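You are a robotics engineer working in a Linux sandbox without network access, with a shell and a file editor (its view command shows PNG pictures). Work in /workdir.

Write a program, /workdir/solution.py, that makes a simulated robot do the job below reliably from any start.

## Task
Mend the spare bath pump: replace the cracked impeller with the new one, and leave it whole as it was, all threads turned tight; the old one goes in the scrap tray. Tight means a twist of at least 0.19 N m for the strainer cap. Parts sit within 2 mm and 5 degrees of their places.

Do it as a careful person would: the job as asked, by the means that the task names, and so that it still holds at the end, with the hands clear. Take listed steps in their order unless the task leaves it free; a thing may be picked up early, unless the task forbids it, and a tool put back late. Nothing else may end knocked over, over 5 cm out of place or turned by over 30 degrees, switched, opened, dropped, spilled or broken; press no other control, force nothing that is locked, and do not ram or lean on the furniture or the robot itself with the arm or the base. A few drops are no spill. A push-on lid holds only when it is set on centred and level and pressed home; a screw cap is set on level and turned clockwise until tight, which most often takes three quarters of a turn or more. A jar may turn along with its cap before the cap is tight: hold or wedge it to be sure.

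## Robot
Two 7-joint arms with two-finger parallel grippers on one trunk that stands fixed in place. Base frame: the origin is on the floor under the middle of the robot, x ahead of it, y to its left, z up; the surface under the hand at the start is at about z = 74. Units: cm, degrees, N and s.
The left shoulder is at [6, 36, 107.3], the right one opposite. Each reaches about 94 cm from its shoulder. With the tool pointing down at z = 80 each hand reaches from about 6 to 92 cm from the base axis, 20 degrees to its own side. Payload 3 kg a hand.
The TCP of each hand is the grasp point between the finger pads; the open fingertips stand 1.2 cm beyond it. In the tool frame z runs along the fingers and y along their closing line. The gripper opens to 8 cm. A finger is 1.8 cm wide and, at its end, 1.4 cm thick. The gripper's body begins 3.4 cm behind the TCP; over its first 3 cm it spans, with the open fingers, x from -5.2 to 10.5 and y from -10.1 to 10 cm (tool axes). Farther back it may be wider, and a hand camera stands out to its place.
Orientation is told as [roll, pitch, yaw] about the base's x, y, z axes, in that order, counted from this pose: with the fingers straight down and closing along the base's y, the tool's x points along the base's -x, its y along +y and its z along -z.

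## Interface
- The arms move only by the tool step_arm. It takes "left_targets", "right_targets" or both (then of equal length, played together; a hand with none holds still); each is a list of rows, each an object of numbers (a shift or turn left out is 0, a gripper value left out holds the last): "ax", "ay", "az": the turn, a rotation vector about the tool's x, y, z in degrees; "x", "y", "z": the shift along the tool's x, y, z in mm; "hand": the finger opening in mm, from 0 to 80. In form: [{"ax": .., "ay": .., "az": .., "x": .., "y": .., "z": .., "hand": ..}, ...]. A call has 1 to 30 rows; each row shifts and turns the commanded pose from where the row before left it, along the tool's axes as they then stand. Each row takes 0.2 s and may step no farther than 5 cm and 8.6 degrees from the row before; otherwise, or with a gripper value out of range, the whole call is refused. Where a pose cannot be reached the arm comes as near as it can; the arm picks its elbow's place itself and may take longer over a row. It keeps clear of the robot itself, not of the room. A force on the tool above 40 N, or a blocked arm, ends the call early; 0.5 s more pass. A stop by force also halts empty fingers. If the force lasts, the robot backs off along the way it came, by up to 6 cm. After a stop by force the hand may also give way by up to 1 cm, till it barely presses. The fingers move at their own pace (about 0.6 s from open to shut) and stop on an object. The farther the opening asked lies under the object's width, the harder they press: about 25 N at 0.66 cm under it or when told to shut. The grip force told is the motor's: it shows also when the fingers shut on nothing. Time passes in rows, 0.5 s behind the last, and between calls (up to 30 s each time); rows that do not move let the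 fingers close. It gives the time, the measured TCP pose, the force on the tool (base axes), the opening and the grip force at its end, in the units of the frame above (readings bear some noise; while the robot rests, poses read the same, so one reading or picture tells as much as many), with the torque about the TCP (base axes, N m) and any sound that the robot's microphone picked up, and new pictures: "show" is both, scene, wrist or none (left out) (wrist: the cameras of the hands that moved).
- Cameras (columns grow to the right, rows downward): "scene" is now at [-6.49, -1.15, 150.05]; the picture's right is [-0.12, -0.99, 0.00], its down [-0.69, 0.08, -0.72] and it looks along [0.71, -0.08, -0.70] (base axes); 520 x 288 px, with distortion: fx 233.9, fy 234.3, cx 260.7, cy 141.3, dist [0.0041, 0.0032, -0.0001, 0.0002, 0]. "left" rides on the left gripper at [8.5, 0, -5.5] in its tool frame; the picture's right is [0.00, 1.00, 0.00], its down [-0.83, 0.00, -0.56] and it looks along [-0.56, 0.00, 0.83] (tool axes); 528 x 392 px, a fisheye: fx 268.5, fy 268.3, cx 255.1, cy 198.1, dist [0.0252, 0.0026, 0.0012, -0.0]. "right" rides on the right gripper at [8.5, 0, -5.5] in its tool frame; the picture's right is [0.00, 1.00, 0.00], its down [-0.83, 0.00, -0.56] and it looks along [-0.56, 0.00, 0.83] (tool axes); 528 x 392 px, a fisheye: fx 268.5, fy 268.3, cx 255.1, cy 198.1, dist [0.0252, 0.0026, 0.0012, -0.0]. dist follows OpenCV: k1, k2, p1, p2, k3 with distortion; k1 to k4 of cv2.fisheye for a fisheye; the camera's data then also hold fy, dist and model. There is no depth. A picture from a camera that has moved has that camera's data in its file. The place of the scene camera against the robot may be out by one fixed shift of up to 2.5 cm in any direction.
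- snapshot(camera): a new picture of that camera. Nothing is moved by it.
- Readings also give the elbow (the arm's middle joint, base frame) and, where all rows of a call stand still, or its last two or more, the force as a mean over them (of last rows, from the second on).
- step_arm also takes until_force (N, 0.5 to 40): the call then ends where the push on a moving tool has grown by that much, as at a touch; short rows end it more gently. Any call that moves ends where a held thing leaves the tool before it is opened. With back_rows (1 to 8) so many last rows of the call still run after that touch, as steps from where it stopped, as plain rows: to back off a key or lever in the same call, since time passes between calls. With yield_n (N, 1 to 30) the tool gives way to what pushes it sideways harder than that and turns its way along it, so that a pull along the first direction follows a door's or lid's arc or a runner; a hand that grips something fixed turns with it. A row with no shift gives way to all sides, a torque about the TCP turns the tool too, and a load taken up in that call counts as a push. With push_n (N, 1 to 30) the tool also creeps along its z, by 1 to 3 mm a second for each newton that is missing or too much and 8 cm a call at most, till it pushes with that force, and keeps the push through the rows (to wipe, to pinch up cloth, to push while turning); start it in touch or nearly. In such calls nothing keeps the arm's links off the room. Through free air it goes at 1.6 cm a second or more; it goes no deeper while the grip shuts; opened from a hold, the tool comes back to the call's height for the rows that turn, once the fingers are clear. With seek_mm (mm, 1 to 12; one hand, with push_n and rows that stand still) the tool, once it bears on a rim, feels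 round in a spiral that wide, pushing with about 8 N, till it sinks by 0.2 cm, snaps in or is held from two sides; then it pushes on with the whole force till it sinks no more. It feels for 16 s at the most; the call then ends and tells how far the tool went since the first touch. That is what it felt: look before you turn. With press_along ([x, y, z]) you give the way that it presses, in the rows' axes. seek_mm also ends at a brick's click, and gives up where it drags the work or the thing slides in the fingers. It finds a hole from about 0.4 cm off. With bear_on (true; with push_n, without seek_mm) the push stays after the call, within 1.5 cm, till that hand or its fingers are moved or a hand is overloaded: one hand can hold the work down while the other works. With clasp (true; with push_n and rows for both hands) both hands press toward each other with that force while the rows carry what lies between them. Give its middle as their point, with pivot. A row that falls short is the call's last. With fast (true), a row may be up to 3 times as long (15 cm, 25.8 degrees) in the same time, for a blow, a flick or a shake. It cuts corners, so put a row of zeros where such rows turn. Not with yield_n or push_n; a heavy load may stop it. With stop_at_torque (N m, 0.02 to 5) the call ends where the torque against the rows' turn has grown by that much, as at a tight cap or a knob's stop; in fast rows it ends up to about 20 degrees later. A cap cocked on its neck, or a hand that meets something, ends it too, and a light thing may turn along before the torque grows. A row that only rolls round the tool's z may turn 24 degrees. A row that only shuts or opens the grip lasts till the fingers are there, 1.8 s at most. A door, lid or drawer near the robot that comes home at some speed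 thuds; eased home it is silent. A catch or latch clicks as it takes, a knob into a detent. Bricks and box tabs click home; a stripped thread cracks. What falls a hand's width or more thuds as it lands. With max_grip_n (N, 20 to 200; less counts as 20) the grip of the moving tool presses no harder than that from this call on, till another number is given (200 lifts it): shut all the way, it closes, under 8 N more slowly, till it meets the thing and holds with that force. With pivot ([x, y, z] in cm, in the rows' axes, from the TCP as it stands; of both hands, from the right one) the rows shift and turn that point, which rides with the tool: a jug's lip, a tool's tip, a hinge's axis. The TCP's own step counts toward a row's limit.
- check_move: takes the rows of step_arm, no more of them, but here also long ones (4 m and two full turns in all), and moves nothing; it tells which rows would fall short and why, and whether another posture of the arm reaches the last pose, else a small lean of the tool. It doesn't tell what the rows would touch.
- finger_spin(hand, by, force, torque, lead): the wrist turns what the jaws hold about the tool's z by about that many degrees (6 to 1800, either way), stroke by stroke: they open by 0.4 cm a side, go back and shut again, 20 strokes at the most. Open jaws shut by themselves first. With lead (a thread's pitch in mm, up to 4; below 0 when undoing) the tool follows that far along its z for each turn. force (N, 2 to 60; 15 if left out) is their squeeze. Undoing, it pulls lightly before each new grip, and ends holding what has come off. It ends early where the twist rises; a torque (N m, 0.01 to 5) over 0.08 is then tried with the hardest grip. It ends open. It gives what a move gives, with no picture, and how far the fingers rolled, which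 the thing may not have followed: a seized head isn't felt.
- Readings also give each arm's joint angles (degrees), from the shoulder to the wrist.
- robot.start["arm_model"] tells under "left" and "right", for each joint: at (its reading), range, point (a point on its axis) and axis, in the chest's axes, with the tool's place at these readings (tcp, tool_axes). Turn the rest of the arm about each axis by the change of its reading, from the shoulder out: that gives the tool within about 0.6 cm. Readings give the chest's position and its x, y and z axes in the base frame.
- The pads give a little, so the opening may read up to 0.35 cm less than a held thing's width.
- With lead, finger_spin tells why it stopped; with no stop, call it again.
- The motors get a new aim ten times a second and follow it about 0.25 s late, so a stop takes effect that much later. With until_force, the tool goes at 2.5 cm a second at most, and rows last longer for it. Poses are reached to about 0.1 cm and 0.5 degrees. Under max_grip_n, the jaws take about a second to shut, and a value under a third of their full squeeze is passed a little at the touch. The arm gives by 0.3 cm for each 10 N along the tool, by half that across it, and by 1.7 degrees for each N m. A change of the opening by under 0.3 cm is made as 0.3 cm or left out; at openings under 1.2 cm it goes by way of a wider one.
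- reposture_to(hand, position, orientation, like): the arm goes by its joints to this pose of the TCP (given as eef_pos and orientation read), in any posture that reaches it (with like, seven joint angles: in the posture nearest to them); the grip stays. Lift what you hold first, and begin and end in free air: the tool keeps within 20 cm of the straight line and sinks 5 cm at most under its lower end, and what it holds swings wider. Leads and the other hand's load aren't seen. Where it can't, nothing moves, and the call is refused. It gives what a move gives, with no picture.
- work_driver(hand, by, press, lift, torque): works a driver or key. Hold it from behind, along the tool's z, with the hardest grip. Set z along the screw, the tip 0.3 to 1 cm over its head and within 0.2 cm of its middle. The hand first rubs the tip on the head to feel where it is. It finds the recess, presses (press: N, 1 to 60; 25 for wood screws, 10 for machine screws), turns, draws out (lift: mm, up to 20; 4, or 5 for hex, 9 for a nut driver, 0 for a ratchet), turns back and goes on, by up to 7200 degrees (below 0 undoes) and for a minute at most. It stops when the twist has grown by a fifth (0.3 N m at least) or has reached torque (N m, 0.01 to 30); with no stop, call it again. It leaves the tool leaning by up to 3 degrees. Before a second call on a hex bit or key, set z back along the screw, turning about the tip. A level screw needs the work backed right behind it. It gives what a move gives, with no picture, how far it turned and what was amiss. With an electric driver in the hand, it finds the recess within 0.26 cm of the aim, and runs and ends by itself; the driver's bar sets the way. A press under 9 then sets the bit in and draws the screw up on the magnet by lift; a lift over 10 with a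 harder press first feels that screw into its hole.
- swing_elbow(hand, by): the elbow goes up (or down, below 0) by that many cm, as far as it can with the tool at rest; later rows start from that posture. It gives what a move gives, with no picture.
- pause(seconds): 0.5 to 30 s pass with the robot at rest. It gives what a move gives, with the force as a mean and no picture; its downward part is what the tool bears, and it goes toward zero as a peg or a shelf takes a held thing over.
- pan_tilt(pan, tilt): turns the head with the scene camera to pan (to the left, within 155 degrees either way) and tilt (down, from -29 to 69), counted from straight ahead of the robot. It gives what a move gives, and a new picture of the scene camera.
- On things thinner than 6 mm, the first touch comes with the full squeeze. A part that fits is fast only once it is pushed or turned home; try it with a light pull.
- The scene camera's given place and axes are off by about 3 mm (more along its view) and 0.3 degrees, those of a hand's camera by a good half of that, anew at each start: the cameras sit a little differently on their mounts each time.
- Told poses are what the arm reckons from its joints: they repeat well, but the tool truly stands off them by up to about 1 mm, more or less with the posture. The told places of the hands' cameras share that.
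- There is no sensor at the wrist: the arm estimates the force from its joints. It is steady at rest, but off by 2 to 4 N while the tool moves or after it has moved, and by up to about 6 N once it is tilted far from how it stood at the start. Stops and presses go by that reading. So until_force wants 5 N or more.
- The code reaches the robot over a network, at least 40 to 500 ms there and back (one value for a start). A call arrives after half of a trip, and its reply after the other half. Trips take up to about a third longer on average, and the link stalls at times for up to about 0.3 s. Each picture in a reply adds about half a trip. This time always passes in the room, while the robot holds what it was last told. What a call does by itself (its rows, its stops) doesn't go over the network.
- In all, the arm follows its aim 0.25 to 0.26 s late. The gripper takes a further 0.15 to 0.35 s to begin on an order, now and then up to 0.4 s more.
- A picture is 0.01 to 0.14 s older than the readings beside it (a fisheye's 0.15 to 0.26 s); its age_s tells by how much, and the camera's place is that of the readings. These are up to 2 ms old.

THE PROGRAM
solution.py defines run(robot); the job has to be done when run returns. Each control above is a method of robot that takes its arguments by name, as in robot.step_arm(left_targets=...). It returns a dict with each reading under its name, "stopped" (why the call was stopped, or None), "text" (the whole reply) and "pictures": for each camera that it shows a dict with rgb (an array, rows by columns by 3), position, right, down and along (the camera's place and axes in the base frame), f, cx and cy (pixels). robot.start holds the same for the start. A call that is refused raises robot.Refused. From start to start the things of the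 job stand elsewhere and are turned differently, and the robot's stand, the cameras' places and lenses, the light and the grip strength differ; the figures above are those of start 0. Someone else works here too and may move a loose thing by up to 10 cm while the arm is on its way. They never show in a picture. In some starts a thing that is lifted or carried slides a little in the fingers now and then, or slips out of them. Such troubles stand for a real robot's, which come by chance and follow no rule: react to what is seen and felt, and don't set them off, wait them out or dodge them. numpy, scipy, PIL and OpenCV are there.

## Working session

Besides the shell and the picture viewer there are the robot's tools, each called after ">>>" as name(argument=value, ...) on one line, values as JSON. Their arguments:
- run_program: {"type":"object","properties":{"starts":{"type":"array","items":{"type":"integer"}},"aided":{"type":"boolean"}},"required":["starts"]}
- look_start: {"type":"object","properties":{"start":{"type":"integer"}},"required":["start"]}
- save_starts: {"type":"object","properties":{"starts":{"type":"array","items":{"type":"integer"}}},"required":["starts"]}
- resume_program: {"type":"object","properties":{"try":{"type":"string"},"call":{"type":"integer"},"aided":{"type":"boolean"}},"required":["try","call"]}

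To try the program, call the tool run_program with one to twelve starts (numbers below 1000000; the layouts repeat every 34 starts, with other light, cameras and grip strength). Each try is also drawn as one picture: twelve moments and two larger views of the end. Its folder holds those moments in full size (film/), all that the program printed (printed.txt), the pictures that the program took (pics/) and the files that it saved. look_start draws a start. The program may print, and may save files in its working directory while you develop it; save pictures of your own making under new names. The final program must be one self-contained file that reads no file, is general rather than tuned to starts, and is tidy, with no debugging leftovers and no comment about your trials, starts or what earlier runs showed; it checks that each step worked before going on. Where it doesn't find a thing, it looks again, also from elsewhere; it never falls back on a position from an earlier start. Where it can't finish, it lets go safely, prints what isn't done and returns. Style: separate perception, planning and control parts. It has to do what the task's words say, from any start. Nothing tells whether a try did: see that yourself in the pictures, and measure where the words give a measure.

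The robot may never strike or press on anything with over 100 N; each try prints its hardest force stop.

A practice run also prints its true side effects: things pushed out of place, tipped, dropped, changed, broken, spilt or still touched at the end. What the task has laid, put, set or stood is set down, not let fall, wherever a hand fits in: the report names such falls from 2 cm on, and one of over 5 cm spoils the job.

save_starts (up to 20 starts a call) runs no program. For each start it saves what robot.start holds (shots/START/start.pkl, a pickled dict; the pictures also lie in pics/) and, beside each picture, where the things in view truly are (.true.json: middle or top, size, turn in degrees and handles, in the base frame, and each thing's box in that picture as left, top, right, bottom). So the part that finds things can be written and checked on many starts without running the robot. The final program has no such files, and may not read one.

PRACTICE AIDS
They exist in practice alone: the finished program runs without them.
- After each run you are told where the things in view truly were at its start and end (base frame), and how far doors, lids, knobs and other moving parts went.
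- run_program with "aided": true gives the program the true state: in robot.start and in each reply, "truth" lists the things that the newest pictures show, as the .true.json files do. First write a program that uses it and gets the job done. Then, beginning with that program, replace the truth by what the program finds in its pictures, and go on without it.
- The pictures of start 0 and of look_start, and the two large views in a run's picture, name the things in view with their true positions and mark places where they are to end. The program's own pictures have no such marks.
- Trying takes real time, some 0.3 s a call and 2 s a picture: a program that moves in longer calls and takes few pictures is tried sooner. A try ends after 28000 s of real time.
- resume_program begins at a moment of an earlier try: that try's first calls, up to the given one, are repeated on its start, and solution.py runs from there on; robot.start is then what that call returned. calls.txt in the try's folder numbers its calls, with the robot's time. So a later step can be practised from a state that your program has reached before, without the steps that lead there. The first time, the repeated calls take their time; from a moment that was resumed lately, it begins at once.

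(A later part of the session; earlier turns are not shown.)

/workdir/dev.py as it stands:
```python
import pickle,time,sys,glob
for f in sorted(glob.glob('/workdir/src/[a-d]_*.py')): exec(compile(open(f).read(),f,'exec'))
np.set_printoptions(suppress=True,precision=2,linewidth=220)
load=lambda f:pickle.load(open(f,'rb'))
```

```bash
cd /workdir && sed -n 1,400p src/d_ctl.py
```

```text
# ======================================================================================================
# Control
# ======================================================================================================

STRAIGHT_DOWN = np.diag([-1.0, 1.0, -1.0])
SEAT_PLAY = {OLD: 0.55, NEW: 0.55, COVER: 0.2, FILTER: 0.2, CAP: 0.2}    # how much too high a seated part may seem


class Slipped(Trouble):
    """A part has left the fingers."""


class Link:
    """The robot and its latest readings."""

    def __init__(self, robot):
        self.robot, self.reading = robot, dict(robot.start)

    def call(self, control, **arguments):
        try:
            reply = getattr(self.robot, control)(**arguments)
        except self.robot.Refused as refusal:
            raise Trouble(f"{control} was refused: {refusal}") from refusal
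        self.reading.update(reply)
        return reply


class Hand:
    """One arm with its gripper and camera. It keeps track of the commanded pose, from which rows count."""

    def __init__(self, link, name):
        self.link, self.name = link, name
        self.arm = Kinematics(name, link.robot.start)
        self.opening, self.load = 8.0, None
        self.misplacement, self.calibrated = np.zeros(2), False
        self.pose = np.zeros(5)
        self.adopt_readings()

    def read(self, what):
        return np.array(self.link.reading[f"{self.name}_{what}"], float)

    def adopt_readings(self):
        self.axes = Rotation.from_euler("xyz", self.read("orientation"), degrees=True).as_matrix() @ STRAIGHT_DOWN
        expected = self.pose[3]
        azimuth = expected + wrap(bearing(self.axes[:, 1]) - 90.0 - expected)
        lean = math.degrees(math.atan2(self.axes[2, 0], -self.axes[2, 2]))
        self.position = self.read("eef_pos")
        self.pose = np.array([*self.position, azimuth, lean])

    def solids(self):
        return self.arm.solids(self.pose, self.read("joint angles"))

    def step(self, rows, **options):
        return self.link.call("step_arm", **{f"{self.name}_targets": rows}, **options)["stopped"]

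    def go(self, goal, stride=4.5, turn=8.0, **options):
        """Move in a straight line; returns why the move was stopped, if it was."""
        change = goal - self.pose
        count = max(1, math.ceil(max(length(change[:3]) / stride, length(change[3:]) / turn)))
        poses = self.pose + np.linspace(0, 1, count + 1)[1:, None] * change
        for batch in np.array_split(poses, math.ceil(count / 30)):
            rows, position, axes = [], self.position, self.axes
            for pose in batch:
                shift = np.round(10.0 * (pose[:3] - position) @ axes, 1)    # rows count in tenths of a millimetre
                twist = Rotation.from_matrix(axes.T @ tool_axes(pose)).as_rotvec(degrees=True)
                rows.append(dict(zip(("x", "y", "z", "ax", "ay", "az"), map(float, [*shift, *twist]))))
                position, axes = position + axes @ shift / 10.0, tool_axes(pose)
            stopped = self.step(rows, **options)
            if stopped:
                self.pose = batch[len(batch) // 2]
                self.adopt_readings()
                break
            self.pose, self.position, self.axes = batch[-1], position, axes
        self.check_load()
        return stopped

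    def move(self, goal, **options):
        """Move through free air, and check that the hand got there with what it carries."""
        options.setdefault("stride", 2.5 if self.load else 4.5)
        stopped = self.go(goal, **options)
        if not stopped and length(self.read("eef_pos") - goal[:3]) > 0.5:
            self.settle(0.0)
        if stopped or length(self.read("eef_pos") - goal[:3]) > 1.0:
            raise Trouble(f"the {self.name} arm did not get where it was sent: {stopped}")

    def feel(self, goal, force, stride=0.5):
        """Move until something pushes back; returns by how much the hand stayed short of the goal."""
        way = goal[:3] - self.pose[:3]
        self.go(goal, stride=stride, until_force=force)
        return float((goal[:3] - self.read("eef_pos")) @ way / max(length(way), 1e-6))

    def settle(self, swing=4.0):
        """Set the commanded pose anew, and bring the posture up to `swing` degrees nearer to the planned one."""
        joints = self.read("joint angles")
        change = self.arm.postures(self.pose[None])[0][0] - joints
        axes = tool_axes(self.pose)
        try:
            self.link.call("reposture_to", hand=self.name, position=self.pose[:3].tolist(),
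                           orientation=Rotation.from_matrix(axes @ STRAIGHT_DOWN).as_euler("xyz", degrees=True).tolist(),
                           like=(joints + change * min(1.0, swing / max(np.abs(change).max(), 1e-6))).tolist())
            self.position, self.axes = self.pose[:3], axes
        except Trouble:
            goal = self.pose
            self.adopt_readings()
            self.go(goal)
        self.check_load()

    def open(self, opening):
        self.load = None
        if abs(self.read("gripper_width") - opening) > 0.2:
            self.step([{"hand": 10.0 * opening}])
        self.opening = opening

    def grip(self, part):
        """Shut the jaws; returns whether they hold something as wide as the part."""
        self.step([{"hand": 0.0}])
        self.opening = float(self.read("gripper_width"))
        return self.holds(part)

    def holds(self, part):
        return abs(self.read("gripper_width") - part.width) < 0.45

    def check_load(self):
        dropped = "left the tool" in (self.link.reading.get("stopped") or "")
        if self.load and (dropped or self.read("gripper_width") < 0.5 * self.load.width):
            part, self.load = self.load, None
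            raise Slipped(f"the {part.name} slipped from the fingers")

    def twist(self):
        return float(self.read("ft_torque")[2])

    def look(self):
        return View(self.link.call("snapshot", camera=self.name)["pictures"][self.name], self.misplacement)


class Job:
    def __init__(self, robot):
        self.link = Link(robot)
        self.hands = {name: Hand(self.link, name) for name in SIDE}
        self.arms = {name: hand.arm for name, hand in self.hands.items()}
        self.layout = Layout()
        self.station = self.holder = self.worker = None
        self.home = None          # the pump's place and the direction of its barb as they were found
        self.stack = [OLD, COVER, FILTER, PUMP]    # what is in the pump; PUMP stands for the cap when screwed home
        self.seated = {}          # the height at which the holder's camera saw each of those before it was moved
        self.scrapped = False
        self.stood = {}           # the hand's azimuth when it set a part down

    # ---- getting about ----

    def pump_height(self):
        return max([NECK_HEIGHT] + [part.seat + part.height for part in self.stack])

    def obstacles(self, hand, without=None, aim=None):
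        layout = self.layout
        solids = furniture(layout, aim) + loose_solids(layout, without) + self.hands[OTHER[hand.name]].solids()
        if layout.pump is not None:
            solids += pump_solids(layout.pump, layout.barb, self.pump_height())
        return solids

    def travel(self, hand, goal):
        if duration(hand.pose, goal) < 0.002:
            return
        for waypoint in plan_route(hand.arm, hand.pose, goal, hand.opening, self.obstacles(hand), hand.load):
            hand.move(waypoint)
            hand.settle(30.0 if waypoint[2] > TRAVEL - 7.0 else 5.0)

    def rest(self, hand):
        if np.abs(hand.pose - rest_pose(hand.name)).max() > 0.5:
            self.travel(hand, rest_pose(hand.name))

    def take_turn(self, hand):
        """Get the other hand out of the way, unless it holds the pump."""
        other = self.hands[OTHER[hand.name]]
        if other is not self.holder:
            self.rest(other)

    def free_hands(self):
        return [hand for hand in self.hands.values() if hand is not self.holder]

    # ---- looking ----

    def survey(self):
        """Look over the whole table from well above everything on it."""
        for hand in self.hands.values():
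            hand.move(at_height(hand.pose, max(hand.pose[2], TRAVEL)))
        for hand in self.hands.values():
            hand.move(rest_pose(hand.name))
        views = []
        for outlooks in (((63, 33, 109, 20), (63, 11, 109, 20), (70, 20, 110, 0)),
                         ((52, 25, 110, 20), (55, 3, 112, 10), (66, 38, 110, 0), (68, 5, 110, 0))):
            for hand in self.hands.values():
                for x, y, z, lean in outlooks:
                    hand.move(np.array([x, y * hand.arm.side, z, 0.0, lean]))
                    views.append(hand.look())
                hand.move(rest_pose(hand.name))
                hand.settle(30.0)
            layout = read_layout(views)
            if layout.pump is not None and layout.tray and layout.dish and layout.leaflet and layout.parts:
                break
        if layout.pump is None or not layout.tray or not layout.parts:
            raise Trouble("the pump, the new impeller or the scrap tray is nowhere to be seen")
        self.layout = layout

    def look_down_on(self, place, height):
        """A view from straight above a place, by the free hand that gets there more easily."""
        options = []
        for hand in self.free_hands():
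            pose, merit = plan_overhead(hand.arm, place, height, self.obstacles(hand), hand.pose[3])
            if pose is not None:
                options.append((min(merit, 2.0) - 0.01 * length(pose[:3] - hand.pose[:3]), hand, pose))
        if not options:
            raise Trouble("no camera gets above the place to look at")
        _, hand, pose = max(options, key=lambda option: option[0])
        self.take_turn(hand)
        self.travel(hand, pose)
        return hand.look()

    def pump_top(self):
        """The shape by which the pump is known from above in its present state, and the foot of that shape."""
        if not self.stack or self.stack[-1] in (OLD, NEW):
            return NECK, TABLE
        return SHAPES[self.stack[-1]], self.stack[-1].seat

    def find_pump(self):
        """Measure the place of the pump and the direction of its barb."""
        layout = self.layout
        for attempt in range(5):
            view = self.look_down_on(layout.pump, 104.0 + 2.0 * attempt)
            place = locate(view, *self.pump_top(), layout.pump, 12.0)
            if place is None:
                continue
            moved, layout.pump = length(place - view.eye[:2]), place
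            barb, plainness = find_barb([view], place)
            if moved < 2.5 and plainness > 0.06:
                layout.barb = barb
                return
        raise Trouble("the pump is not to be made out")

    def calibrate(self, hand):
        """Find how the camera sits on the hand, by looking at the pump's cap from both ends of a stroke."""
        for _ in range(3):
            views, places = [], []
            for turn in (STROKE / 2, 0.0, -STROKE / 2):
                self.travel(hand, raised(self.pump_pose(PUMP, turn)))
                views.append(hand.look())
                places.append(locate(views[-1], SHAPES[PUMP], TABLE, self.layout.pump, 1.5))
                if places[-1] is None:
                    return
            correction, misfit = camera_misplacement(views, places, TABLE + PUMP.height)
            if misfit < 0.06 and length(correction) < 0.7:
                hand.misplacement, hand.calibrated = hand.misplacement + correction, True
                return

    def spot(self, view, part, reach):
        """Whether a view shows a loose part standing within `reach` of its last place. Notes where it is."""
        last, floor = self.layout.parts[part]
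        place = locate(view, SHAPES[part], floor, last, reach)
        if place is not None:
            self.layout.parts[part] = (place, self.layout.floor_at(place))
        return place is not None

    def search(self, part):
        """Look for a loose part around its last place, from higher up and from all sides."""
        last = self.layout.parts[part][0]
        for shift, height in (((0, 0), 100.0), ((0, 0), 110.0), *((s, 108.0) for s in circle((0, 0), 12.0, 6))):
            try:
                view = self.look_down_on(last + shift, height)
            except Trouble:
                continue
            if self.spot(view, part, 22.0):
                return
        raise Trouble(f"the {part.name} is not to be found standing on the table")

    # ---- handling loose parts ----

    def reach(self, hand, part, place, floor):
        """The pose to take or leave a part in. If it can, the hand takes a part the way round that it left it."""
        wish = (self.stood[part], 0.1) if part in self.stood else (hand.pose[3],)
        return plan_reach(hand.arm, part, place, floor, self.obstacles(hand, part, place), *wish)[0]

    def take(self, hand, part):
        """Pick up a loose part, looking for it right up to the grasp. Returns False if it is out of reach."""
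        for _ in range(8):
            self.take_turn(hand)
            pose = self.reach(hand, part, *self.layout.parts[part])
            if pose is None:
                return False
            hand.open(part.opening)
            self.travel(hand, raised(pose))
            view = hand.look()
            if not (self.spot(view, part, 1.5) or self.spot(view, part, 11.0)):
                self.search(part)
                continue
            place, floor = self.layout.parts[part]
            if length(place - pose[:2]) < 1.2 and self.grasp(hand, part, joined(place, floor + part.grasp, *pose[3:])):
                del self.layout.parts[part]
                self.lift(hand, part, CARRY)
                return True
        raise Trouble(f"the {part.name} could not be picked up")

    def grasp(self, hand, part, pose):
        """Go down on a part and shut the jaws on it. If that fails the hand goes back up, open."""
        hand.move(raised(pose))
        if hand.feel(pose, 8.0) < 0.25:
            place, fit = find_round(hand.look(), SHAPES[part], pose[2] - part.grasp, pose[:2], 1.5)
            in_jaws = fit > SHAPES[part].least_fit / 2 and length(place - pose[:2]) < 0.9
            if in_jaws and hand.grip(part):
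                return True
        hand.open(part.opening)
        hand.move(raised(hand.pose))
        return False

    def tip(self, hand, part):
        """Turn a fallen part one stage toward upright: the hand takes it leaning one way, and sets it down on a free
        spot leaning the other way. Returns False if it is out of reach."""
        (place, floor), (tilt, tops) = self.layout.parts[part], self.layout.fallen[part]
        held, solids = part.fallen(tilt), self.obstacles(hand, part, place)
        plan, _ = plan_tipping(hand.arm, held, place, floor, tops, solids)
        if plan is None:
            return False
        pose, lean = plan[:5], plan[5]
        goal, _ = plan_tipping_spot(hand.arm, held, place, pose[3], lean, solids)
        if goal is None:
            return False
        hand.open(held.opening)
        self.travel(hand, raised(pose))
        if hand.feel(pose, 8.0) < 0.5 and hand.grip(held):
            del self.layout.parts[part], self.layout.fallen[part]
            self.lift(hand, held, CARRY)
            self.travel(hand, raised(goal, CARRY))
            self.lower(hand, at_height(goal, TABLE + LOWEST_GRASP + 0.3))
            hand.open(min(hand.opening + 0.6, 8.0))
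            self.layout.parts[part] = (goal[:2], TABLE)
            self.layout.fallen[part] = (90.0, [goal[3] + 180.0 * (lean > 0)])
        hand.open(held.opening)
        hand.move(raised(hand.pose), stride=1.5)
        return True

    def lift(self, hand, part, by):
        hand.load = part
        hand.move(raised(hand.pose, by), stride=1.0)

    def lower(self, hand, pose):
        """Lower what the hand carries until the surface under it takes it over."""
        for force in (5.0, 8.0):
            if hand.feel(raised(pose, -0.5), force, 0.3) < 0.9:
                break

    def stand(self, hand, part, pose):
        """Set the carried part down, draw the hand back, and see that the part stands."""
        self.travel(hand, raised(pose, CARRY))
        self.lower(hand, pose)
        hand.open(part.opening)
        self.layout.parts[part], self.stood[part] = (pose[:2], pose[2] - part.grasp), pose[3]
        hand.move(raised(pose))
        if not self.spot(hand.look(), part, 3.0):
            self.search(part)

    def put_aside(self, hand, part):
        """Stand the carried part on its planned spot, or on another one if that is not free."""
        solids = self.obstacles(hand, part)
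        pose = self.station.spots.get(part) if hand is self.worker else None
        if pose is None or hand.arm.merit(pose[None], part.opening, solids)[0] < 0.5 or \
                floor_gap(pose[None, :2], solids)[0] < part.radius + 1.5:
            pose, _ = plan_spot(hand.arm, part, hand.pose[:2], hand.pose[3], solids)
        if pose is None:
            raise Trouble(f"there is no free spot for the {part.name}")
        self.stand(hand, part, pose)

    def put_in_tray(self, hand):
        """Stand the carried old impeller in the scrap tray if the hand reaches it, else aside."""
        for _ in range(3):
            expected = self.layout.tray[0]
            pose = self.reach(hand, OLD, expected, DISH_FLOOR)
            if pose is None:
                break
            self.travel(hand, raised(pose, CARRY))
            tray = find_dish(hand.look(), "red", expected)
            if tray is None:
                self.put_aside(hand, OLD)
                self.layout.tray = find_dish(self.look_down_on(expected, 106.0), "red", expected) or self.layout.tray
                return
            if lies_in(expected, tray, OLD.radius + 1.0):
                self.stand(hand, OLD, pose)
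                self.scrapped = lies_in(self.layout.parts[OLD][0], tray, 1.0)
                return
            self.layout.tray = tray
        self.put_aside(hand, OLD)

    def recover(self, hand, part):
        """After a slip: get the hand clear, and find where the part came to lie."""
        self.stood.pop(part, None)
        last = hand.pose[:2]
        hand.open(part.opening)
        hand.move(raised(hand.pose, 2.0))
        if self.holder and length(last - self.layout.pump) < 15.0 and self.sight(SHAPES[part], part.seat) is not None:
            self.stack.append(part)
```

```bash
cd /workdir && sed -n 400,800p src/d_ctl.py; cat src/z_dev.py src/x_tip.py
```

```text
            self.stack.append(part)
        else:
            self.layout.parts[part] = (last, TABLE)
            self.search(part)

    def carrier(self, part, goal):
        """With both arms free: the hand that is to take a loose part, and whether it reaches the goal as well."""
        solids = furniture(self.layout) + pump_solids(self.layout.pump, self.layout.barb)
        here, there = ({name: plan_reach(arm, part, place, self.layout.floor_at(place), solids)[1]
                        for name, arm in self.arms.items()} for place in (self.layout.parts[part][0], goal))
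        name = max(SIDE, key=lambda n: min(here[n], there[n]))
        direct = min(here[name], there[name]) > 0.8
        return self.hands[name if direct else max(SIDE, key=here.get)], direct

    def pass_on(self, hand, part):
        """Stand the carried part where the other hand reaches it."""
        solids = furniture(self.layout) + pump_solids(self.layout.pump, self.layout.barb)
        pose, _ = plan_spot(hand.arm, part, np.array([self.layout.pump[0] - 5.0, 0.0]), hand.pose[3],
                            self.obstacles(hand), partner=(self.arms[OTHER[hand.name]], solids))
        if pose is None:
            raise Trouble(f"there is no way to pass the {part.name} on")
        self.stand(hand, part, pose)

    def bring(self, part, goal):
        """Move a loose part one stage toward a goal. Where no arm reaches both, it changes hands on the table."""
        hand, direct = self.carrier(part, goal)
        try:
            if not self.take(hand, part):
                return
            if not direct:
                self.pass_on(hand, part)
            elif part is OLD:
                self.put_in_tray(hand)
            else:
                pose = self.reach(hand, part, goal, TABLE)
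                if pose is None:
                    self.put_aside(hand, part)
                else:
                    self.stand(hand, part, pose)
        except Slipped as slip:
            print(slip)
            self.recover(hand, part)

    def scrap(self):
        for _ in range(6):
            if self.scrapped:
                return
            self.bring(OLD, self.layout.tray[0])
        raise Trouble("the cracked impeller could not be brought into the scrap tray")

    # ---- the pump as a whole ----

    def pump_pose(self, part, turn=0.0):
        return joined(self.layout.pump, part.seat + part.grasp, self.station.work_azimuth + turn, WORK_LEAN)

    def shift_pump(self, hand, pose, goal, turn):
        """Carry the pump by its cap, just over the table, provided that it stands where it is expected."""
        self.take_turn(hand)
        hand.open(PUMP.opening)
        self.travel(hand, raised(pose))
        place = locate(hand.look(), SHAPES[PUMP], TABLE, pose[:2], 1.5)
        if place is None or length(place - pose[:2]) > 1.0 or not self.grasp(hand, PUMP, joined(place, *pose[2:])):
            return
        self.home = self.home or (place, self.layout.barb)
        arrival = joined(goal, pose[2], pose[3] + turn, pose[4])
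        try:
            self.lift(hand, PUMP, 0.7)
            hand.move(raised(arrival, 0.7), stride=1.0, turn=5.0)
            self.lower(hand, arrival)
        except Slipped as slip:
            print(slip)
        hand.open(PUMP.opening)
        self.layout.pump, self.layout.barb = hand.pose[:2], self.layout.barb + hand.pose[3] - pose[3]
        hand.move(raised(hand.pose))

    def prepare(self):
        """Stand the pump where it can be held, have the new impeller within the worker's reach, and hold the pump."""
        for _ in range(10):
            self.find_pump()
            if not (self.station and self.station.suits(self.layout.pump, self.layout.barb)):
                self.station, transfer = plan_station(self.arms, self.layout)
                self.worker = self.hands[self.station.worker]
                if transfer:
                    name, pose, turn = transfer
                    self.shift_pump(self.hands[name], pose, self.station.place, turn)
                    continue
            if NEW in self.station.spots:
                self.fetch(NEW, self.station.spots[NEW][:2])
            if self.hold_pump():
                return
        raise Trouble("the pump could not be taken hold of")

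    def fetch(self, part, goal):
        for _ in range(6):
            if length(self.layout.parts[part][0] - goal) < 2.0:
                return
            self.bring(part, goal)
        raise Trouble(f"the {part.name} could not be brought near the pump")

    def pump_in_place(self):
        """Whether the worker's camera shows the pump still where the station wants it."""
        place = locate(self.worker.look(), *self.pump_top(), self.layout.pump, 1.5)
        if place is None or length(place - self.layout.pump) > 0.8:
            return False
        self.layout.pump = place
        return True

    def hold_pump(self):
        """Take the pump's body in the holder's jaws, watched from above by the worker. Returns whether that worked."""
        worker, holder = self.worker, self.hands[self.station.holder]
        self.take_turn(worker)
        worker.open(CAP.opening)
        if not worker.calibrated and PUMP in self.stack:
            self.calibrate(worker)
        self.travel(worker, raised(self.pump_pose(PUMP), 11.0))
        if not self.pump_in_place():
            return False
        holder.open(8.0)
        self.travel(holder, raised(backed_off(self.station.hold_pose(self.layout.pump)), 14.0))
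        for back in (4.0, 0.0):
            if not self.pump_in_place() or holder.feel(backed_off(self.station.hold_pose(self.layout.pump), back), 8.0) > 0.4:
                break
            if back:
                holder.settle()
        else:
            if holder.grip(PUMP):
                self.holder = holder
                return True
        self.withdraw(holder)
        return False

    def withdraw(self, holder):
        holder.open(8.0)
        self.holder = None
        away = max(0.0, 4.3 - length(holder.pose[:2] - self.layout.pump))
        holder.move(backed_off(holder.pose, away), stride=1.0)
        holder.move(at_height(holder.pose, HOLD_HEIGHT + 14.0))

    def release_pump(self):
        self.travel(self.worker, raised(self.pump_pose(PUMP), 11.0))
        self.withdraw(self.holder)

    def return_pump(self):
        for _ in range(5):
            self.find_pump()
            place, turn = self.home[0], wrap(self.home[1] - self.layout.barb)
            if length(place - self.layout.pump) < 1.5 and abs(turn) < 10.0:
                return
            solids = furniture(self.layout) + loose_solids(self.layout)
            grasp = plan_transfer(self.arms.values(), self.layout.pump, place, turn, solids)
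            if grasp is None:
                break
            self.shift_pump(self.hands[grasp[0]], grasp[1], place, turn)
        raise Trouble("the pump could not be put back")

    # ---- the cap's thread ----

    def sight(self, shape, foot):
        """From above the pump: where a part in it stands, or None."""
        self.travel(self.worker, raised(self.pump_pose(PUMP)))
        return locate(self.worker.look(), shape, foot, self.layout.pump, 1.5)

    def gauge(self, part):
        """How far above its seat the holder's camera sees a part, against what it saw before the pump was opened."""
        foot, _ = find_height(self.holder.look(), SHAPES[part], part.seat, self.layout.pump)
        return foot - self.seated.setdefault(OLD if part is NEW else part, foot)

    def grip_cap(self, turn, rise):
        worker = self.worker
        pose = raised(self.pump_pose(PUMP, turn), rise)
        worker.open(CAP.opening)
        if worker.pose[2] > pose[2] + 2.0:
            self.travel(worker, raised(pose))
            gripped = self.grasp(worker, PUMP, pose)
        else:
            worker.move(pose)
            gripped = worker.grip(CAP)
        if not gripped:
            raise Trouble("the fingers did not close on the cap")

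    def cap_is_free(self):
        """Pull lightly on the cap: one that is off its thread comes up with the hand."""
        worker = self.worker
        pose, before = worker.pose, worker.read("eef_pos")[2]
        worker.go(raised(pose, 0.6), stride=0.2)
        if worker.read("eef_pos")[2] - before > 0.45:
            return True
        worker.go(pose, stride=0.2)
        return False

    def unscrew(self):
        """Turn the cap off its thread; it stays in the worker's fingers."""
        place = self.sight(SHAPES[PUMP], TABLE)
        if place is None:
            raise Trouble("the cap is not where the holder should have it")
        self.layout.pump = place
        rise = max(0.0, self.gauge(PUMP))
        for _ in range(30):
            self.grip_cap(-STROKE / 2, rise)
            rise = min(rise + PITCH * STROKE / 360.0, THREAD_LENGTH)
            self.worker.go(raised(self.pump_pose(PUMP, STROKE / 2), rise), turn=6.0)
            if rise > THREAD_LENGTH - 0.12 and self.cap_is_free():
                self.stack[-1] = self.worker.load = CAP
                return
        raise Trouble("the cap does not come off")

    def twist_on(self):
        """Turn the cap on degree by degree, and return the twist that builds up.

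        Each wrist's estimate wanders with side loads, so only what both feel, in opposite senses, counts."""
        hands = (self.worker, self.holder)
        before = np.array([hand.twist() for hand in hands])
        for step in range(1, 8):
            self.worker.go(self.worker.pose - [0, 0, 0, 1.0, 0])
            twist = min((np.array([hand.twist() for hand in hands]) - before) * [1, -1])
            if twist > TIGHT or twist < 0.06 * (step - 2):
                break
        return twist

    def screw_on(self):
        """Turn the cap until it stands firm; returns the twist that it bore, or 0."""
        worker, rise = self.worker, THREAD_LENGTH
        for _ in range(28):
            self.grip_cap(STROKE / 2, rise)
            rise = max(rise - PITCH * STROKE / 360.0, 0.0)
            end = raised(self.pump_pose(PUMP, -STROKE / 2), rise - 0.1)
            while worker.pose[3] > end[3] + 1.0 and worker.go(end, turn=3.0 if rise < 0.2 else 6.0, stop_at_torque=0.35):
                twist = self.twist_on()
                if twist > TIGHT:
                    return twist
        return 0.0

    def close_pump(self):
        """Put the cap on and turn it tight. A cap that ends up too high comes off again for another go."""
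        for _ in range(3):
            self.put_in(CAP)
            twist = self.screw_on()
            self.stack[-1] = PUMP
            self.worker.open(CAP.opening)
            self.worker.move(raised(self.worker.pose))
            if twist and self.gauge(PUMP) < 0.16:
                print(f"the cap is home and bore a twist of {twist:.2f} N m")
                return
            self.unscrew()
            self.take_out(CAP)
        raise Trouble("the cap does not get tight")

    # ---- the parts inside ----

    def grasp_in_pump(self, part):
        worker = self.worker
        worker.open(part.opening)
        place = self.sight(SHAPES[part], part.seat)
        if place is None:
            return False
        above = self.gauge(part)
        pose = raised(self.pump_pose(part), above if above > SEAT_PLAY[part] else 0.0)
        return self.grasp(worker, part, joined(place, *pose[2:]))

    def take_out(self, part):
        worker = self.worker
        for _ in range(6):
            try:
                if worker.load is part or self.grasp_in_pump(part):
                    self.stack.remove(part)
                    self.lift(worker, part, max(part.seat + part.grasp + HOVER - worker.pose[2], 3.0))
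                    if part is OLD and OLD not in self.station.spots:
                        self.put_in_tray(worker)
                    else:
                        self.put_aside(worker, part)
            except Slipped as slip:
                print(slip)
                self.recover(worker, part)
            if part not in self.stack:
                return
        raise Trouble(f"the {part.name} could not be taken out")

    def insert(self, part):
        """Lower the carried part into its seat and let go, trying a little to each side if it catches."""
        worker = self.worker
        seat = self.pump_pose(part, STROKE / 2 * (part is CAP))
        self.travel(worker, raised(seat))
        for nudge in [np.zeros(2), *circle((0, 0), 0.15, 4), *circle((0, 0), 0.3, 6)]:
            goal = joined(seat[:2] + nudge, *seat[2:])
            worker.move(at_height(goal, worker.pose[2]))
            short = worker.feel(raised(goal, -0.2), 12.0) - 0.2
            if short < (0.18 if part is CAP else 0.3):
                worker.open(part.opening)
                self.stack.append(part)
                return True
            worker.move(raised(worker.pose, 0.8), stride=0.5)
        worker.move(raised(seat))
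        return False

    def sits_home(self, part):
        worker = self.worker
        worker.move(at_height(worker.pose, max(worker.pose[2], part.seat + part.grasp + HOVER)))
        place = self.sight(SHAPES[part], part.seat)
        return place is not None and length(place - self.layout.pump) < 0.4 and self.gauge(part) < SEAT_PLAY[part]

    def rescue(self, part):
        """Let go of the pump to bring a part that lies out of the worker's reach near to it."""
        pose, _ = plan_spot(self.worker.arm, part, self.layout.pump, self.station.work_azimuth,
                            self.obstacles(self.worker, part))
        if pose is None:
            raise Trouble(f"there is no free spot for the {part.name}")
        self.release_pump()
        self.fetch(part, pose[:2])
        for _ in range(3):
            if self.hold_pump():
                self.seated.clear()
                return
            self.find_pump()
        raise Trouble("the pump could not be taken hold of again")

    def put_in(self, part):
        worker = self.worker
        for _ in range(8):
            if part in self.stack:
                if part is CAP or self.sits_home(part):
                    return
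                self.take_out(part)
            try:
                if not self.take(worker, part):
                    self.rescue(part)
                elif not self.insert(part):
                    self.put_aside(worker, part)
            except Slipped as slip:
                print(slip)
                self.recover(worker, part)
        raise Trouble(f"the {part.name} does not go into its seat")

    # ---- the job ----

    def take_apart(self):
        self.unscrew()
        for part in (CAP, FILTER, COVER, OLD):
            self.take_out(part)

    def build_up(self):
        for part in (NEW, COVER, FILTER):
            self.put_in(part)

    def clear_up(self):
        self.release_pump()
        self.scrap()
        if self.home:
            self.return_pump()
        for hand in self.hands.values():
            self.rest(hand)

    def let_go(self):
        """Leave the work safely: what is carried is set down, and the hands open and draw back."""
        for hand in sorted(self.hands.values(), key=lambda hand: hand is self.holder):
            with suppress(Trouble):
                if hand.load not in (None, PUMP):
                    self.put_aside(hand, hand.load)
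            with suppress(Trouble):
                if hand is self.holder:
                    self.withdraw(hand)
                elif hand.load:
                    hand.feel(at_height(hand.pose, TABLE + hand.load.grasp - 0.5), 6.0)
                hand.open(max(hand.opening, min(hand.opening + 2.0, 8.0)))
                hand.feel(raised(hand.pose, min(HOVER, max(0.0, TRAVEL - hand.pose[2]))), 15.0)
                self.rest(hand)

    def steps(self):
        return [("find the things on the table", self.survey),
                ("take hold of the pump", self.prepare),
                ("take the cracked impeller out", self.take_apart),
                ("fit the new impeller, the cover and the filter", self.build_up),
                ("turn the strainer cap tight", self.close_pump),
                ("leave the cracked impeller in the scrap tray and the pump in its place", self.clear_up)]


def run(robot):
    job = Job(robot)
    steps = job.steps()
    try:
        while steps:
            steps[0][1]()
            steps.pop(0)
    except Trouble as trouble:
        print(f"Stopped, because {trouble}. Not done: {'; '.join(name for name, _ in steps)}.")
        job.let_go()
    else:
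        print("The pump is mended.")


# ---- development wrapper ----
import pickle as _pk, sys as _sys, time as _time, traceback as _tb
_NAMES={PUMP:'strainer cap',CAP:'strainer cap',FILTER:'pump filter',COVER:'pump cover',OLD:'cracked impeller',NEW:'new impeller'}
np.set_printoptions(suppress=True,precision=2,linewidth=200)
_LOG=[]; _S={'n':0,'t':0,'calls':0,'truth':{}}
def _who():
    f=_sys._getframe(2); out=[]; part=''
    while f:
        if isinstance(f.f_locals.get('self'),Job) and f.f_code.co_name not in('run','wrapped','take_apart','build_up','clear_up'):
            out.append(f.f_code.co_name)
            if not part and isinstance(f.f_locals.get('part'),Part): part=f.f_locals['part'].name
        f=f.f_back
    return '/'.join(out[::-1])+':'+part.replace(' ','_')
def _log(*a): _LOG.append('%6.1f c%d '%(_S['t'],_S['calls'])+' '.join(str(x) for x in a))
class _Proxy:
    def __init__(s,r): s._r=r; s.start=r.start; s.Refused=r.Refused
    def __getattr__(s,name):
        def call(**kw):
            try: r=getattr(s._r,name)(**kw)
            except s._r.Refused as e: _log('REFUSED',name,_who(),e); raise
            _S['t']=r.get('time',_S['t']); _S['calls']+=1
            if name=='snapshot':
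                p=r['pictures'][kw['camera']]; _S['n']+=1; p['n']=_S['n']; p['who']=_who(); p['truth']=r.get('truth'); p['cam']=kw['camera']
                p['hand']={h:(x.pose.copy(),x.misplacement.copy(),x.load and x.load.name) for h,x in _S['job'].hands.items()}
                _pk.dump({k:v for k,v in p.items()},open('v%03d.pkl'%_S['n'],'wb'))
            else:
                h=kw.get('hand') or ('left' if 'left_targets' in kw else 'right'); o=OTHER[h]
                skip=('time','eef_pos','orientation','force:','ft_torque','gripper_width','joint angles','elbow','chest','head pan','joints allow')
                ex=[l for l in r['text'].split('\n') if not any(k in l[:28] for k in skip)]
                rows=kw.get(h+'_targets') or []
                _log(name[:4],h[0],_who(),len(rows),{k:v for k,v in kw.items() if k in('until_force','stop_at_torque')} or '',rows[0].get('hand','') if rows else '',r[h+'_eef_pos'],'F',r[h+'_force'],'Tz',r[h+'_ft_torque'][2],r[o+'_ft_torque'][2],'w',r[h+'_gripper_width'],r[h+'_grip_force'],'j4',r[h+'_joint angles'][3],('STOP '+r['stopped']) if r['stopped'] else '',' | '.join(ex))
            return r
        return call
_find_round=find_round
def find_round(view,shape,foot,around,reach):
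    p,fit=_find_round(view,shape,foot,around,reach)
    if _sys._getframe(1).f_code.co_name not in('find_height','<listcomp>','<genexpr>'):
        parts=[k for k,v in SHAPES.items() if v is shape]; n=_NAMES[parts[0]] if parts else 'neck'
        t=[t for t in view.picture.get('truth') or [] if t['name']==n]
        _log('SEE v%03d'%view.picture['n'],_who(),n.replace(' ','_'),'foot %.2f'%foot,p,'fit %.2f'%fit,'off',p-around,*(('err',p-t[0]['centre'][:2],t[0]['foot_top_z'],'tilt',t[0]['tilt']) if t else ()))
    return p,fit
def _trace(name):
    f=globals()[name]
    def g(*a,**k):
        r=f(*a,**k); _log('CALC',name,str(r).replace('\n',' ').replace('array','')[:700]); return r
    globals()[name]=g
for _n in('find_height','camera_misplacement','find_barb','plan_station'): _trace(_n)
_trace('find_dish')
_PARTS={'PUMP':PUMP,'CAP':CAP,'FILTER':FILTER,'COVER':COVER,'OLD':OLD,'NEW':NEW}; _PN={v:k for k,v in _PARTS.items()}
def _dump(job,tag):
    L,s=job.layout,job.station; keyed=lambda d:{_PN[k]:v for k,v in d.items()}
    _pk.dump(dict(layout=dict(vars(L),parts=keyed(L.parts)),station=dict(vars(s),spots=keyed(s.spots)),holder=job.holder and job.holder.name,home=job.home,
        stack=[_PN[p] for p in job.stack],seated=keyed(job.seated),scrapped=job.scrapped,stood=keyed(job.stood),
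        hands={h:dict(pose=x.pose,position=x.position,axes=x.axes,opening=x.opening,misplacement=x.misplacement,calibrated=x.calibrated,load=_PN.get(x.load)) for h,x in job.hands.items()},
        start={k:job.link.robot.start[k] for k in('arm_model','chest position','chest axes')}),open('s%03d_%s.pkl'%(_S['calls'],tag),'wb'))
def _restore(robot,path):
    d=_pk.load(open(path,'rb')); parts=lambda d:{_PARTS[k]:v for k,v in d.items()}
    robot.start={**robot.start,**d['start']}; job=Job(robot)
    job.layout=Layout(**dict(d['layout'],parts=parts(d['layout']['parts']))); job.station=Station(**dict(d['station'],spots=parts(d['station']['spots'])))
    job.worker=job.hands[job.station.worker]; job.holder=job.hands.get(d['holder']); job.home=d['home']; job.stack=[_PARTS[p] for p in d['stack']]
    job.seated,job.scrapped,job.stood=parts(d['seated']),d['scrapped'],parts(d['stood'])
    for h,x in d['hands'].items(): vars(job.hands[h]).update(x,load=_PARTS.get(x['load']))
    return job
def _dumping(name):
    f=getattr(Job,name)
    def wrapped(self,*a):
        _dump(self,name+''.join('_'+_PN[p] for p in a)); return f(self,*a)
    setattr(Job,name,wrapped)
for _n in('put_in','take_out','clear_up'): _dumping(_n)
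_run=run; _init=Job.__init__; _letgo=Job.let_go
def _i(self,r): _init(self,r); _S['job']=self
def _l(self): _log(_tb.format_exc()); _letgo(self)
Job.__init__=_i; Job.let_go=_l
def run(robot):
    t0=_time.time()
    try: _run(_Proxy(robot))
    except Exception as e:
        _log(_tb.format_exc()); print('CRASH',type(e).__name__,str(e)[:200])
    print('t=%.0f real=%.0f'%(_S['t'],_time.time()-t0))
    open('log.txt','w').write('\n'.join(_LOG)+'\n')
def _truth(hand,part):
    r=hand.link.call('snapshot',camera=hand.name); t=[t for t in r['truth'] if t['name']==_NAMES[part]]
    return t[0] if t else None
def _shoot(job,part,tag):
    w=job.worker; L=job.layout
    job.look_down_on(L.parts[part][0],104.0); t=_truth(w,part); c=np.array(t['centre'][:2]); L.parts[part]=(c,TABLE)
    job.look_down_on(c,92.0)
    print(part.name[:6],tag,'v%d'%_S['n'],t['centre'],t['yaw'],t['tilt']); return t,c
def run(robot):
    R=_Proxy(robot); job=_restore(R,'/workdir/runs/021_start14/s226_put_in_NEW.pkl'); w=job.worker; L=job.layout
    try:
        for part in (NEW,COVER):
            L.fallen[part]=(0.0,np.arange(0,360,15.)); sgn=-1
            for k in range(5):
                ok=job.tip(w,part); top=L.fallen[part][1][0]
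                t,c=_shoot(job,part,'%d %s top %.0f'%(k,ok,top))
                if t['tilt']<10: L.fallen.pop(part); break
                if t['tilt']>175: L.fallen[part]=(180.0,np.arange(0,360,15.)); sgn=1; continue
                L.fallen[part]=(float(t['tilt']),[top+(180 if sgn<0 and part is NEW else 0)])
                L.parts[part]=(c-sgn*heading(top)*(part.height/2-part.waist())*math.sin(math.radians(t['tilt'])),TABLE)
        for part in (NEW,COVER,FILTER,CAP):
            for k in range(3):
                if part in L.fallen or not job.take(w,part): break
                pose,_=plan_tipping_spot(w.arm,part,np.array([70.,-25]),0,32,job.obstacles(w)); goal=raised(pose,10); goal[4]-=20+15*k
                job.travel(w,goal); w.open(part.opening); L.parts[part]=(pose[:2],TABLE); w.link.call('pause',seconds=2)
                t,c=_shoot(job,part,'drop %d from %s'%(k,pose[:2]))
                if t['tilt']>10: L.fallen[part]=(float(t['tilt']),[0])
    except Exception: print(_tb.format_exc()[-900:])
    open('log.txt','w').write('\n'.join(_LOG)+'\n')
```

```bash
cd /workdir && cat e19.py; ls runs | tail -20; cat vv.py lg.sh; cat mock.py; cat mall.sh
```

```text
from dev import *
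import glob,collections
N={CAP:'strainer cap',FILTER:'pump filter',COVER:'pump cover',OLD:'cracked impeller',NEW:'new impeller'}
R=collections.defaultdict(list)
for f in sorted(sum((glob.glob(f'runs/{r}/v*.pkl') for r in sys.argv[1:]),[])):
    p=load(f); h=p['hand'][p['cam']]
    if 'survey' in p['who'] or h[0][4]>60 or 'grasp' in p['who']: continue
    v=View(p,h[1])
    for part,n in N.items():
        t=[t for t in p['truth'] or [] if t['name']==n]
        if not t or t[0]['centre'][2]>77.5: continue
        t=t[0]; c=np.array(t['centre'][:2]); off=length(c-v.eye[:2])/(v.eye[2]-75)
        if off>0.6: continue
        key=(part.name[:6],int(round(t['tilt']/5)*5),'near' if off<0.2 else 'far')
        if len(R[key])>=12: continue
        fl=74.4 if t['tilt']==0 and t['foot_top_z'][0]>74.2 else 74.
        s=find_on_side(v,part,fl,c,3); u=find_round(v,SHAPES[part],fl,c,3); d=find_round(v,UPSIDE_DOWN[part],fl,c,3) if part in UPSIDE_DOWN else (c,0)
        R[key].append((u[1],d[1],s[1],length(s[0]-c),s[2]))
for k,r in sorted(R.items()):
    r=np.array(r); print(k,len(r),*('%s %.2f-%.2f'%(n,c.min(),c.max()) for n,c in zip(('up','down','side'),r.T)),'down/up %.2f-%.2f side/up %.2f-%.2f'%(*np.percentile(r[:,1]/(r[:,0]+1e-3),[0,100]),*np.percentile(r[:,2]/(r[:,0]+1e-3),[0,100])),*((r[:5,3],r[:5,4]) if 0<k[1]<180 else ()))
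020_start21
020_start22
020_start23
020_start28
020_start5
021_start1
021_start10
021_start12
021_start13
021_start14
021_start17
021_start2
021_start21
021_start3
021_start4
021_start5
021_start9
022_start9
023_start14
024_start14
import sys,pickle,cv2,numpy as np
# vv.py out cols scale run:start:n ...
out,cols,scale=sys.argv[1],int(sys.argv[2]),float(sys.argv[3]); ims=[]
for a in sys.argv[4:]:
    r,s,n=a.split(':'); p=pickle.load(open(f'/workdir/runs/{r}_start{s}/v{int(n):03d}.pkl','rb'))
    im=cv2.resize(p['rgb'][...,::-1],None,fx=scale,fy=scale,interpolation=cv2.INTER_CUBIC); cv2.putText(im,a+' '+p['who'][-28:],(4,14),0,0.45,(0,0,255),1); ims.append(im)
while len(ims)%cols: ims.append(ims[0]*0)
cv2.imwrite(out,np.vstack([np.hstack(ims[i:i+cols]) for i in range(0,len(ims),cols)]))
#!/bin/bash
# lg.sh run start from to [grep] [width]
awk -v a=$3 -v b=$4 '{c=substr($2,2)+0; if($2~/^c[0-9]+$/ && c>=a && c<=b) print}' runs/$1_start$2/log.txt | grep -E "${5:-.}" | sed -E 's/^ *[0-9.]* //; s/step //; s/SEE //; s/ tilt 0$//; s/  */ /g; s/.until_force.: /uf/; s/.stop_at_torque.: /st/; s/ j4 [0-9.]*//; s/stopped in (row [0-9]+) \([a-z]* hand\): /\1 /; s/; the commanded.*//; s/np.float64//g; s/strainer_cap/cap/g; s/_impeller//g; s/pump_(cover|filter)/\1/; s/\[ /[/g' | cut -c1-${6:-170}
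import dev,sys,time,traceback,copy
from dev import *
from pl1 import true_layout
class Refused(Exception): pass
class Mock:
    Refused=Refused
    def __init__(s,n,verbose=False):
        s.start=load(f'shots/{n}/start.pkl'); s.L=true_layout(n); s.K={h:Kinematics(h,s.start) for h in SIDE}
        s.r={k:v for k,v in s.start.items() if k.startswith(('left_','right_'))}
        s.pose={h:np.array([*s.r[h+'_eef_pos'],0,0.]) for h in SIDE}; s.q={h:np.array(s.r[h+'_joint angles']) for h in SIDE}
        s.at={p:joined(s.L.pump,p.seat) for p in (PUMP,CAP,FILTER,COVER,OLD)}; s.at[CAP][2]=81.; s.at[NEW]=joined(s.L.dish[0],DISH_FLOOR)
        s.barb=s.L.barb; s.home=(s.L.pump.copy(),s.barb); s.held={h:None for h in SIDE}; s.thread=0.; s.S=furniture(s.L); s.worst=(9,''); s.calls=0; s.rows=0; s.dq=0; s.v=verbose
    def out(s,stopped=None):
        s.calls+=1
        for h in SIDE:
            s.r[h+'_eef_pos']=s.pose[h][:3].tolist(); s.r[h+'_joint angles']=s.q[h].tolist()
            s.r[h+'_orientation']=Rotation.from_matrix(tool_axes(s.pose[h])@STRAIGHT_DOWN).as_euler('xyz',degrees=True).tolist()
            s.r[h+'_ft_torque']=[0,0,min(0,s.thread*0.25)*(1 if s.held[h]=='body' else -1)]
        return dict(s.r,stopped=stopped,pictures={})
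    def check(s,h,ps,qs):
        o=OTHER[h]; S=s.S+s.K[o].solids(s.pose[o],s.q[o])
        g=min(gap(hand_points(ps,s.r[h+'_gripper_width']),S).min(),gap(s.K[h].balls(qs),S,s.K[h].radii).min())
        if g<s.worst[0]: s.worst=(round(float(g),1),who())
        s.dq=max(s.dq,np.abs(s.K[h].postures(ps[-1:])[0][0]-qs[-1]).max())
    def step_arm(s,left_targets=None,right_targets=None,**o):
        h='left' if left_targets else 'right'; ps=[];qs=[]; stopped=None
        for row in left_targets or right_targets:
            s.rows+=1; p=s.pose[h]; A=tool_axes(p); xyz=p[:3]+A@np.array([row.get(k,0) for k in 'xyz'])/10
            A=A@Rotation.from_rotvec([row.get('a'+k,0) for k in 'xyz'],degrees=True).as_matrix()
            n=np.array([*xyz,p[3]+wrap(bearing(A[:,1])-90-p[3]),math.degrees(math.atan2(A[2,0],-A[2,2]))])
            part=s.held[h]
            if part is CAP and s.held[OTHER[h]]=='body' and length(s.at[CAP][:2]-s.at[PUMP][:2])<0.5 and s.at[CAP][2]<81.9 and not(s.thread>=899 and n[3]>=p[3]-0.01):
                t=s.thread+n[3]-p[3]
                if t<0 and 'stop_at_torque' in o: n[3]-=t+0.5; t=-0.5; stopped='torque'
                s.thread=min(t,900); s.at[CAP][2]=81+0.8*max(s.thread,0)/900; n[2]=min(n[2],s.at[CAP][2]+CAP.grasp+0.2)
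            elif isinstance(part,Part):
                if 'until_force' in o:
                    inpump=part is not PUMP and length(n[:2]-s.at[PUMP][:2])<1
                    fl=(part.seat if inpump else s.L.floor_at(n[:2]))+part.grasp
                    if n[2]<fl: n[2]=fl; stopped='force'
                for k in ((PUMP,CAP,FILTER,COVER,OLD,NEW) if part is PUMP else (part,)):
                    if k is part or k is not PUMP and length(s.at[k][:2]-s.at[PUMP][:2]+(n-p)[:2])<0.5: s.at[k]=s.at[k]+(n-p)[:3]
                if part is PUMP: s.barb+=n[3]-p[3]
            q,e=s.K[h].solve(s.q[h][None],n[None],4)
            if e[0]>0.5: raise RuntimeError('unreachable %s %s'%(n,q))
            s.pose[h],s.q[h]=n,q[0]; ps.append(n); qs.append(q[0])
            if 'hand' in row:
                s.held[h]=None; w=row['hand']/10
                if w==0:
                    if n[4]>60 and length(n[:2]-s.at[PUMP][:2])<0.6: s.held[h]='body'; w=5.6
                    else:
                        c=[k for k in (CAP,FILTER,COVER,OLD,NEW) if length(s.at[k]+UP*k.grasp-n[:3])<0.6]
                        if c: s.held[h]=PUMP if c[0] is CAP and s.thread<100 and s.held[OTHER[h]]!='body' else c[0]; w=c[0].width
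                s.r[h+'_gripper_width']=w
            if stopped: break
        s.check(h,np.array(ps),np.array(qs))
        if s.v: print(who(),h[0],s.pose[h],s.r[h+'_gripper_width'],s.worst[0])
        return s.out(stopped)
    def reposture_to(s,hand,position,orientation,like):
        s.pose[hand][:3]=position; s.q[hand]=s.K[hand].solve(np.array([like]),s.pose[hand][None],6)[0][0]; return s.out()
    def pause(s,seconds): return s.out()
    def snapshot(s,camera):
        r=s.out(); p=s.pose[camera]; r['pictures']={camera:p[:3]+tool_axes(p)@CAMERA_IN_TOOL}; return r
def who():
    f=sys._getframe(1); out=[]; part=''
    while f:
        if isinstance(f.f_locals.get('self'),Job) and f.f_code.co_name!='run':
            out.append(f.f_code.co_name)
            if not part and isinstance(f.f_locals.get('part'),Part): part=f.f_locals['part'].name
        f=f.f_back
    return '/'.join(out[::-1])+':'+part[:3]
class V:
    def __init__(s,eye,m): s.eye=eye
def fr(view,shape,foot,around,reach):
    ks=[k for k,v in SHAPES.items() if v is shape] or [PUMP]; p=M.at[ks[0]][:2].copy()
    return (p,0.5) if length(p-around)<=reach else (around,0.)
dev.find_dish=lambda v,c,a:M.L.tray; dev.View=V; dev.find_round=fr; dev.find_barb=lambda v,c:(M.barb,0.2); dev.read_layout=lambda v:M.L0
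dev.camera_misplacement=lambda *a:(np.zeros(2),0.); dev.find_height=lambda v,sh,foot,a:(foot,0.5); dev.print=lambda *a:None
_pr=dev.plan_route; RT=[]
def pr(*a):
    t=time.time()
    try: r=_pr(*a)
    except Trouble:
        arm,st,g,op,S,ld=a
        for nm,p in (('start',st),('goal',g)):
            ps=np.array([raised(p,z) for z in (0,3,6,10,15)]); j,e=arm.postures(ps)
            print('   ',nm,p,'hand',gap(hand_points(ps,op,ld),S).round(1),'links',(gap(arm.balls(j),S,arm.radii)-1).round(1),'ease',(e/5).round(1),j[0].round())
        print('    leaflet',M.L.leaflet,'pump',M.at[PUMP],'other',J.hands[OTHER[arm.name]].pose)
        raise
    RT.append((round(time.time()-t,1),len(r))); return r
dev.plan_route=pr
if __name__=='__main__':
  for n in sys.argv[1:]:
    M=Mock(int(n.rstrip('v')),n.endswith('v')); M.L0=true_layout(int(n.rstrip('v'))); M.L0.barb=None; t0=time.time(); RT.clear()
    try: J=Job(M); [f() for _,f in J.steps()]; res='ok'
    except Exception as e: res='FAIL %s @%s'%(e,'/'.join(f.name for f in traceback.extract_tb(e.__traceback__)[2:]))
    print(n,res,'gap',M.worst,'dq %.0f calls %d rows %d cpu %.0f route %s/%.0f'%(M.dq,M.calls,M.rows,time.time()-t0,max(RT or [0]),sum(r[0] for r in RT)),'home %.1f %.0f'%(length(M.at[PUMP][:2]-M.home[0]),wrap(M.barb-M.home[1])),'tray %.1f'%length(M.at[OLD][:2]-M.L.tray[0]),flush=True)
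export OMP_NUM_THREADS=1; (python3 mock.py $(seq 0 2 33) > /tmp/m1.txt 2>&1 &  python3 mock.py $(seq 1 2 33) > /tmp/m2.txt 2>&1; wait); cat /tmp/m1.txt /tmp/m2.txt | cut -c1-200
```

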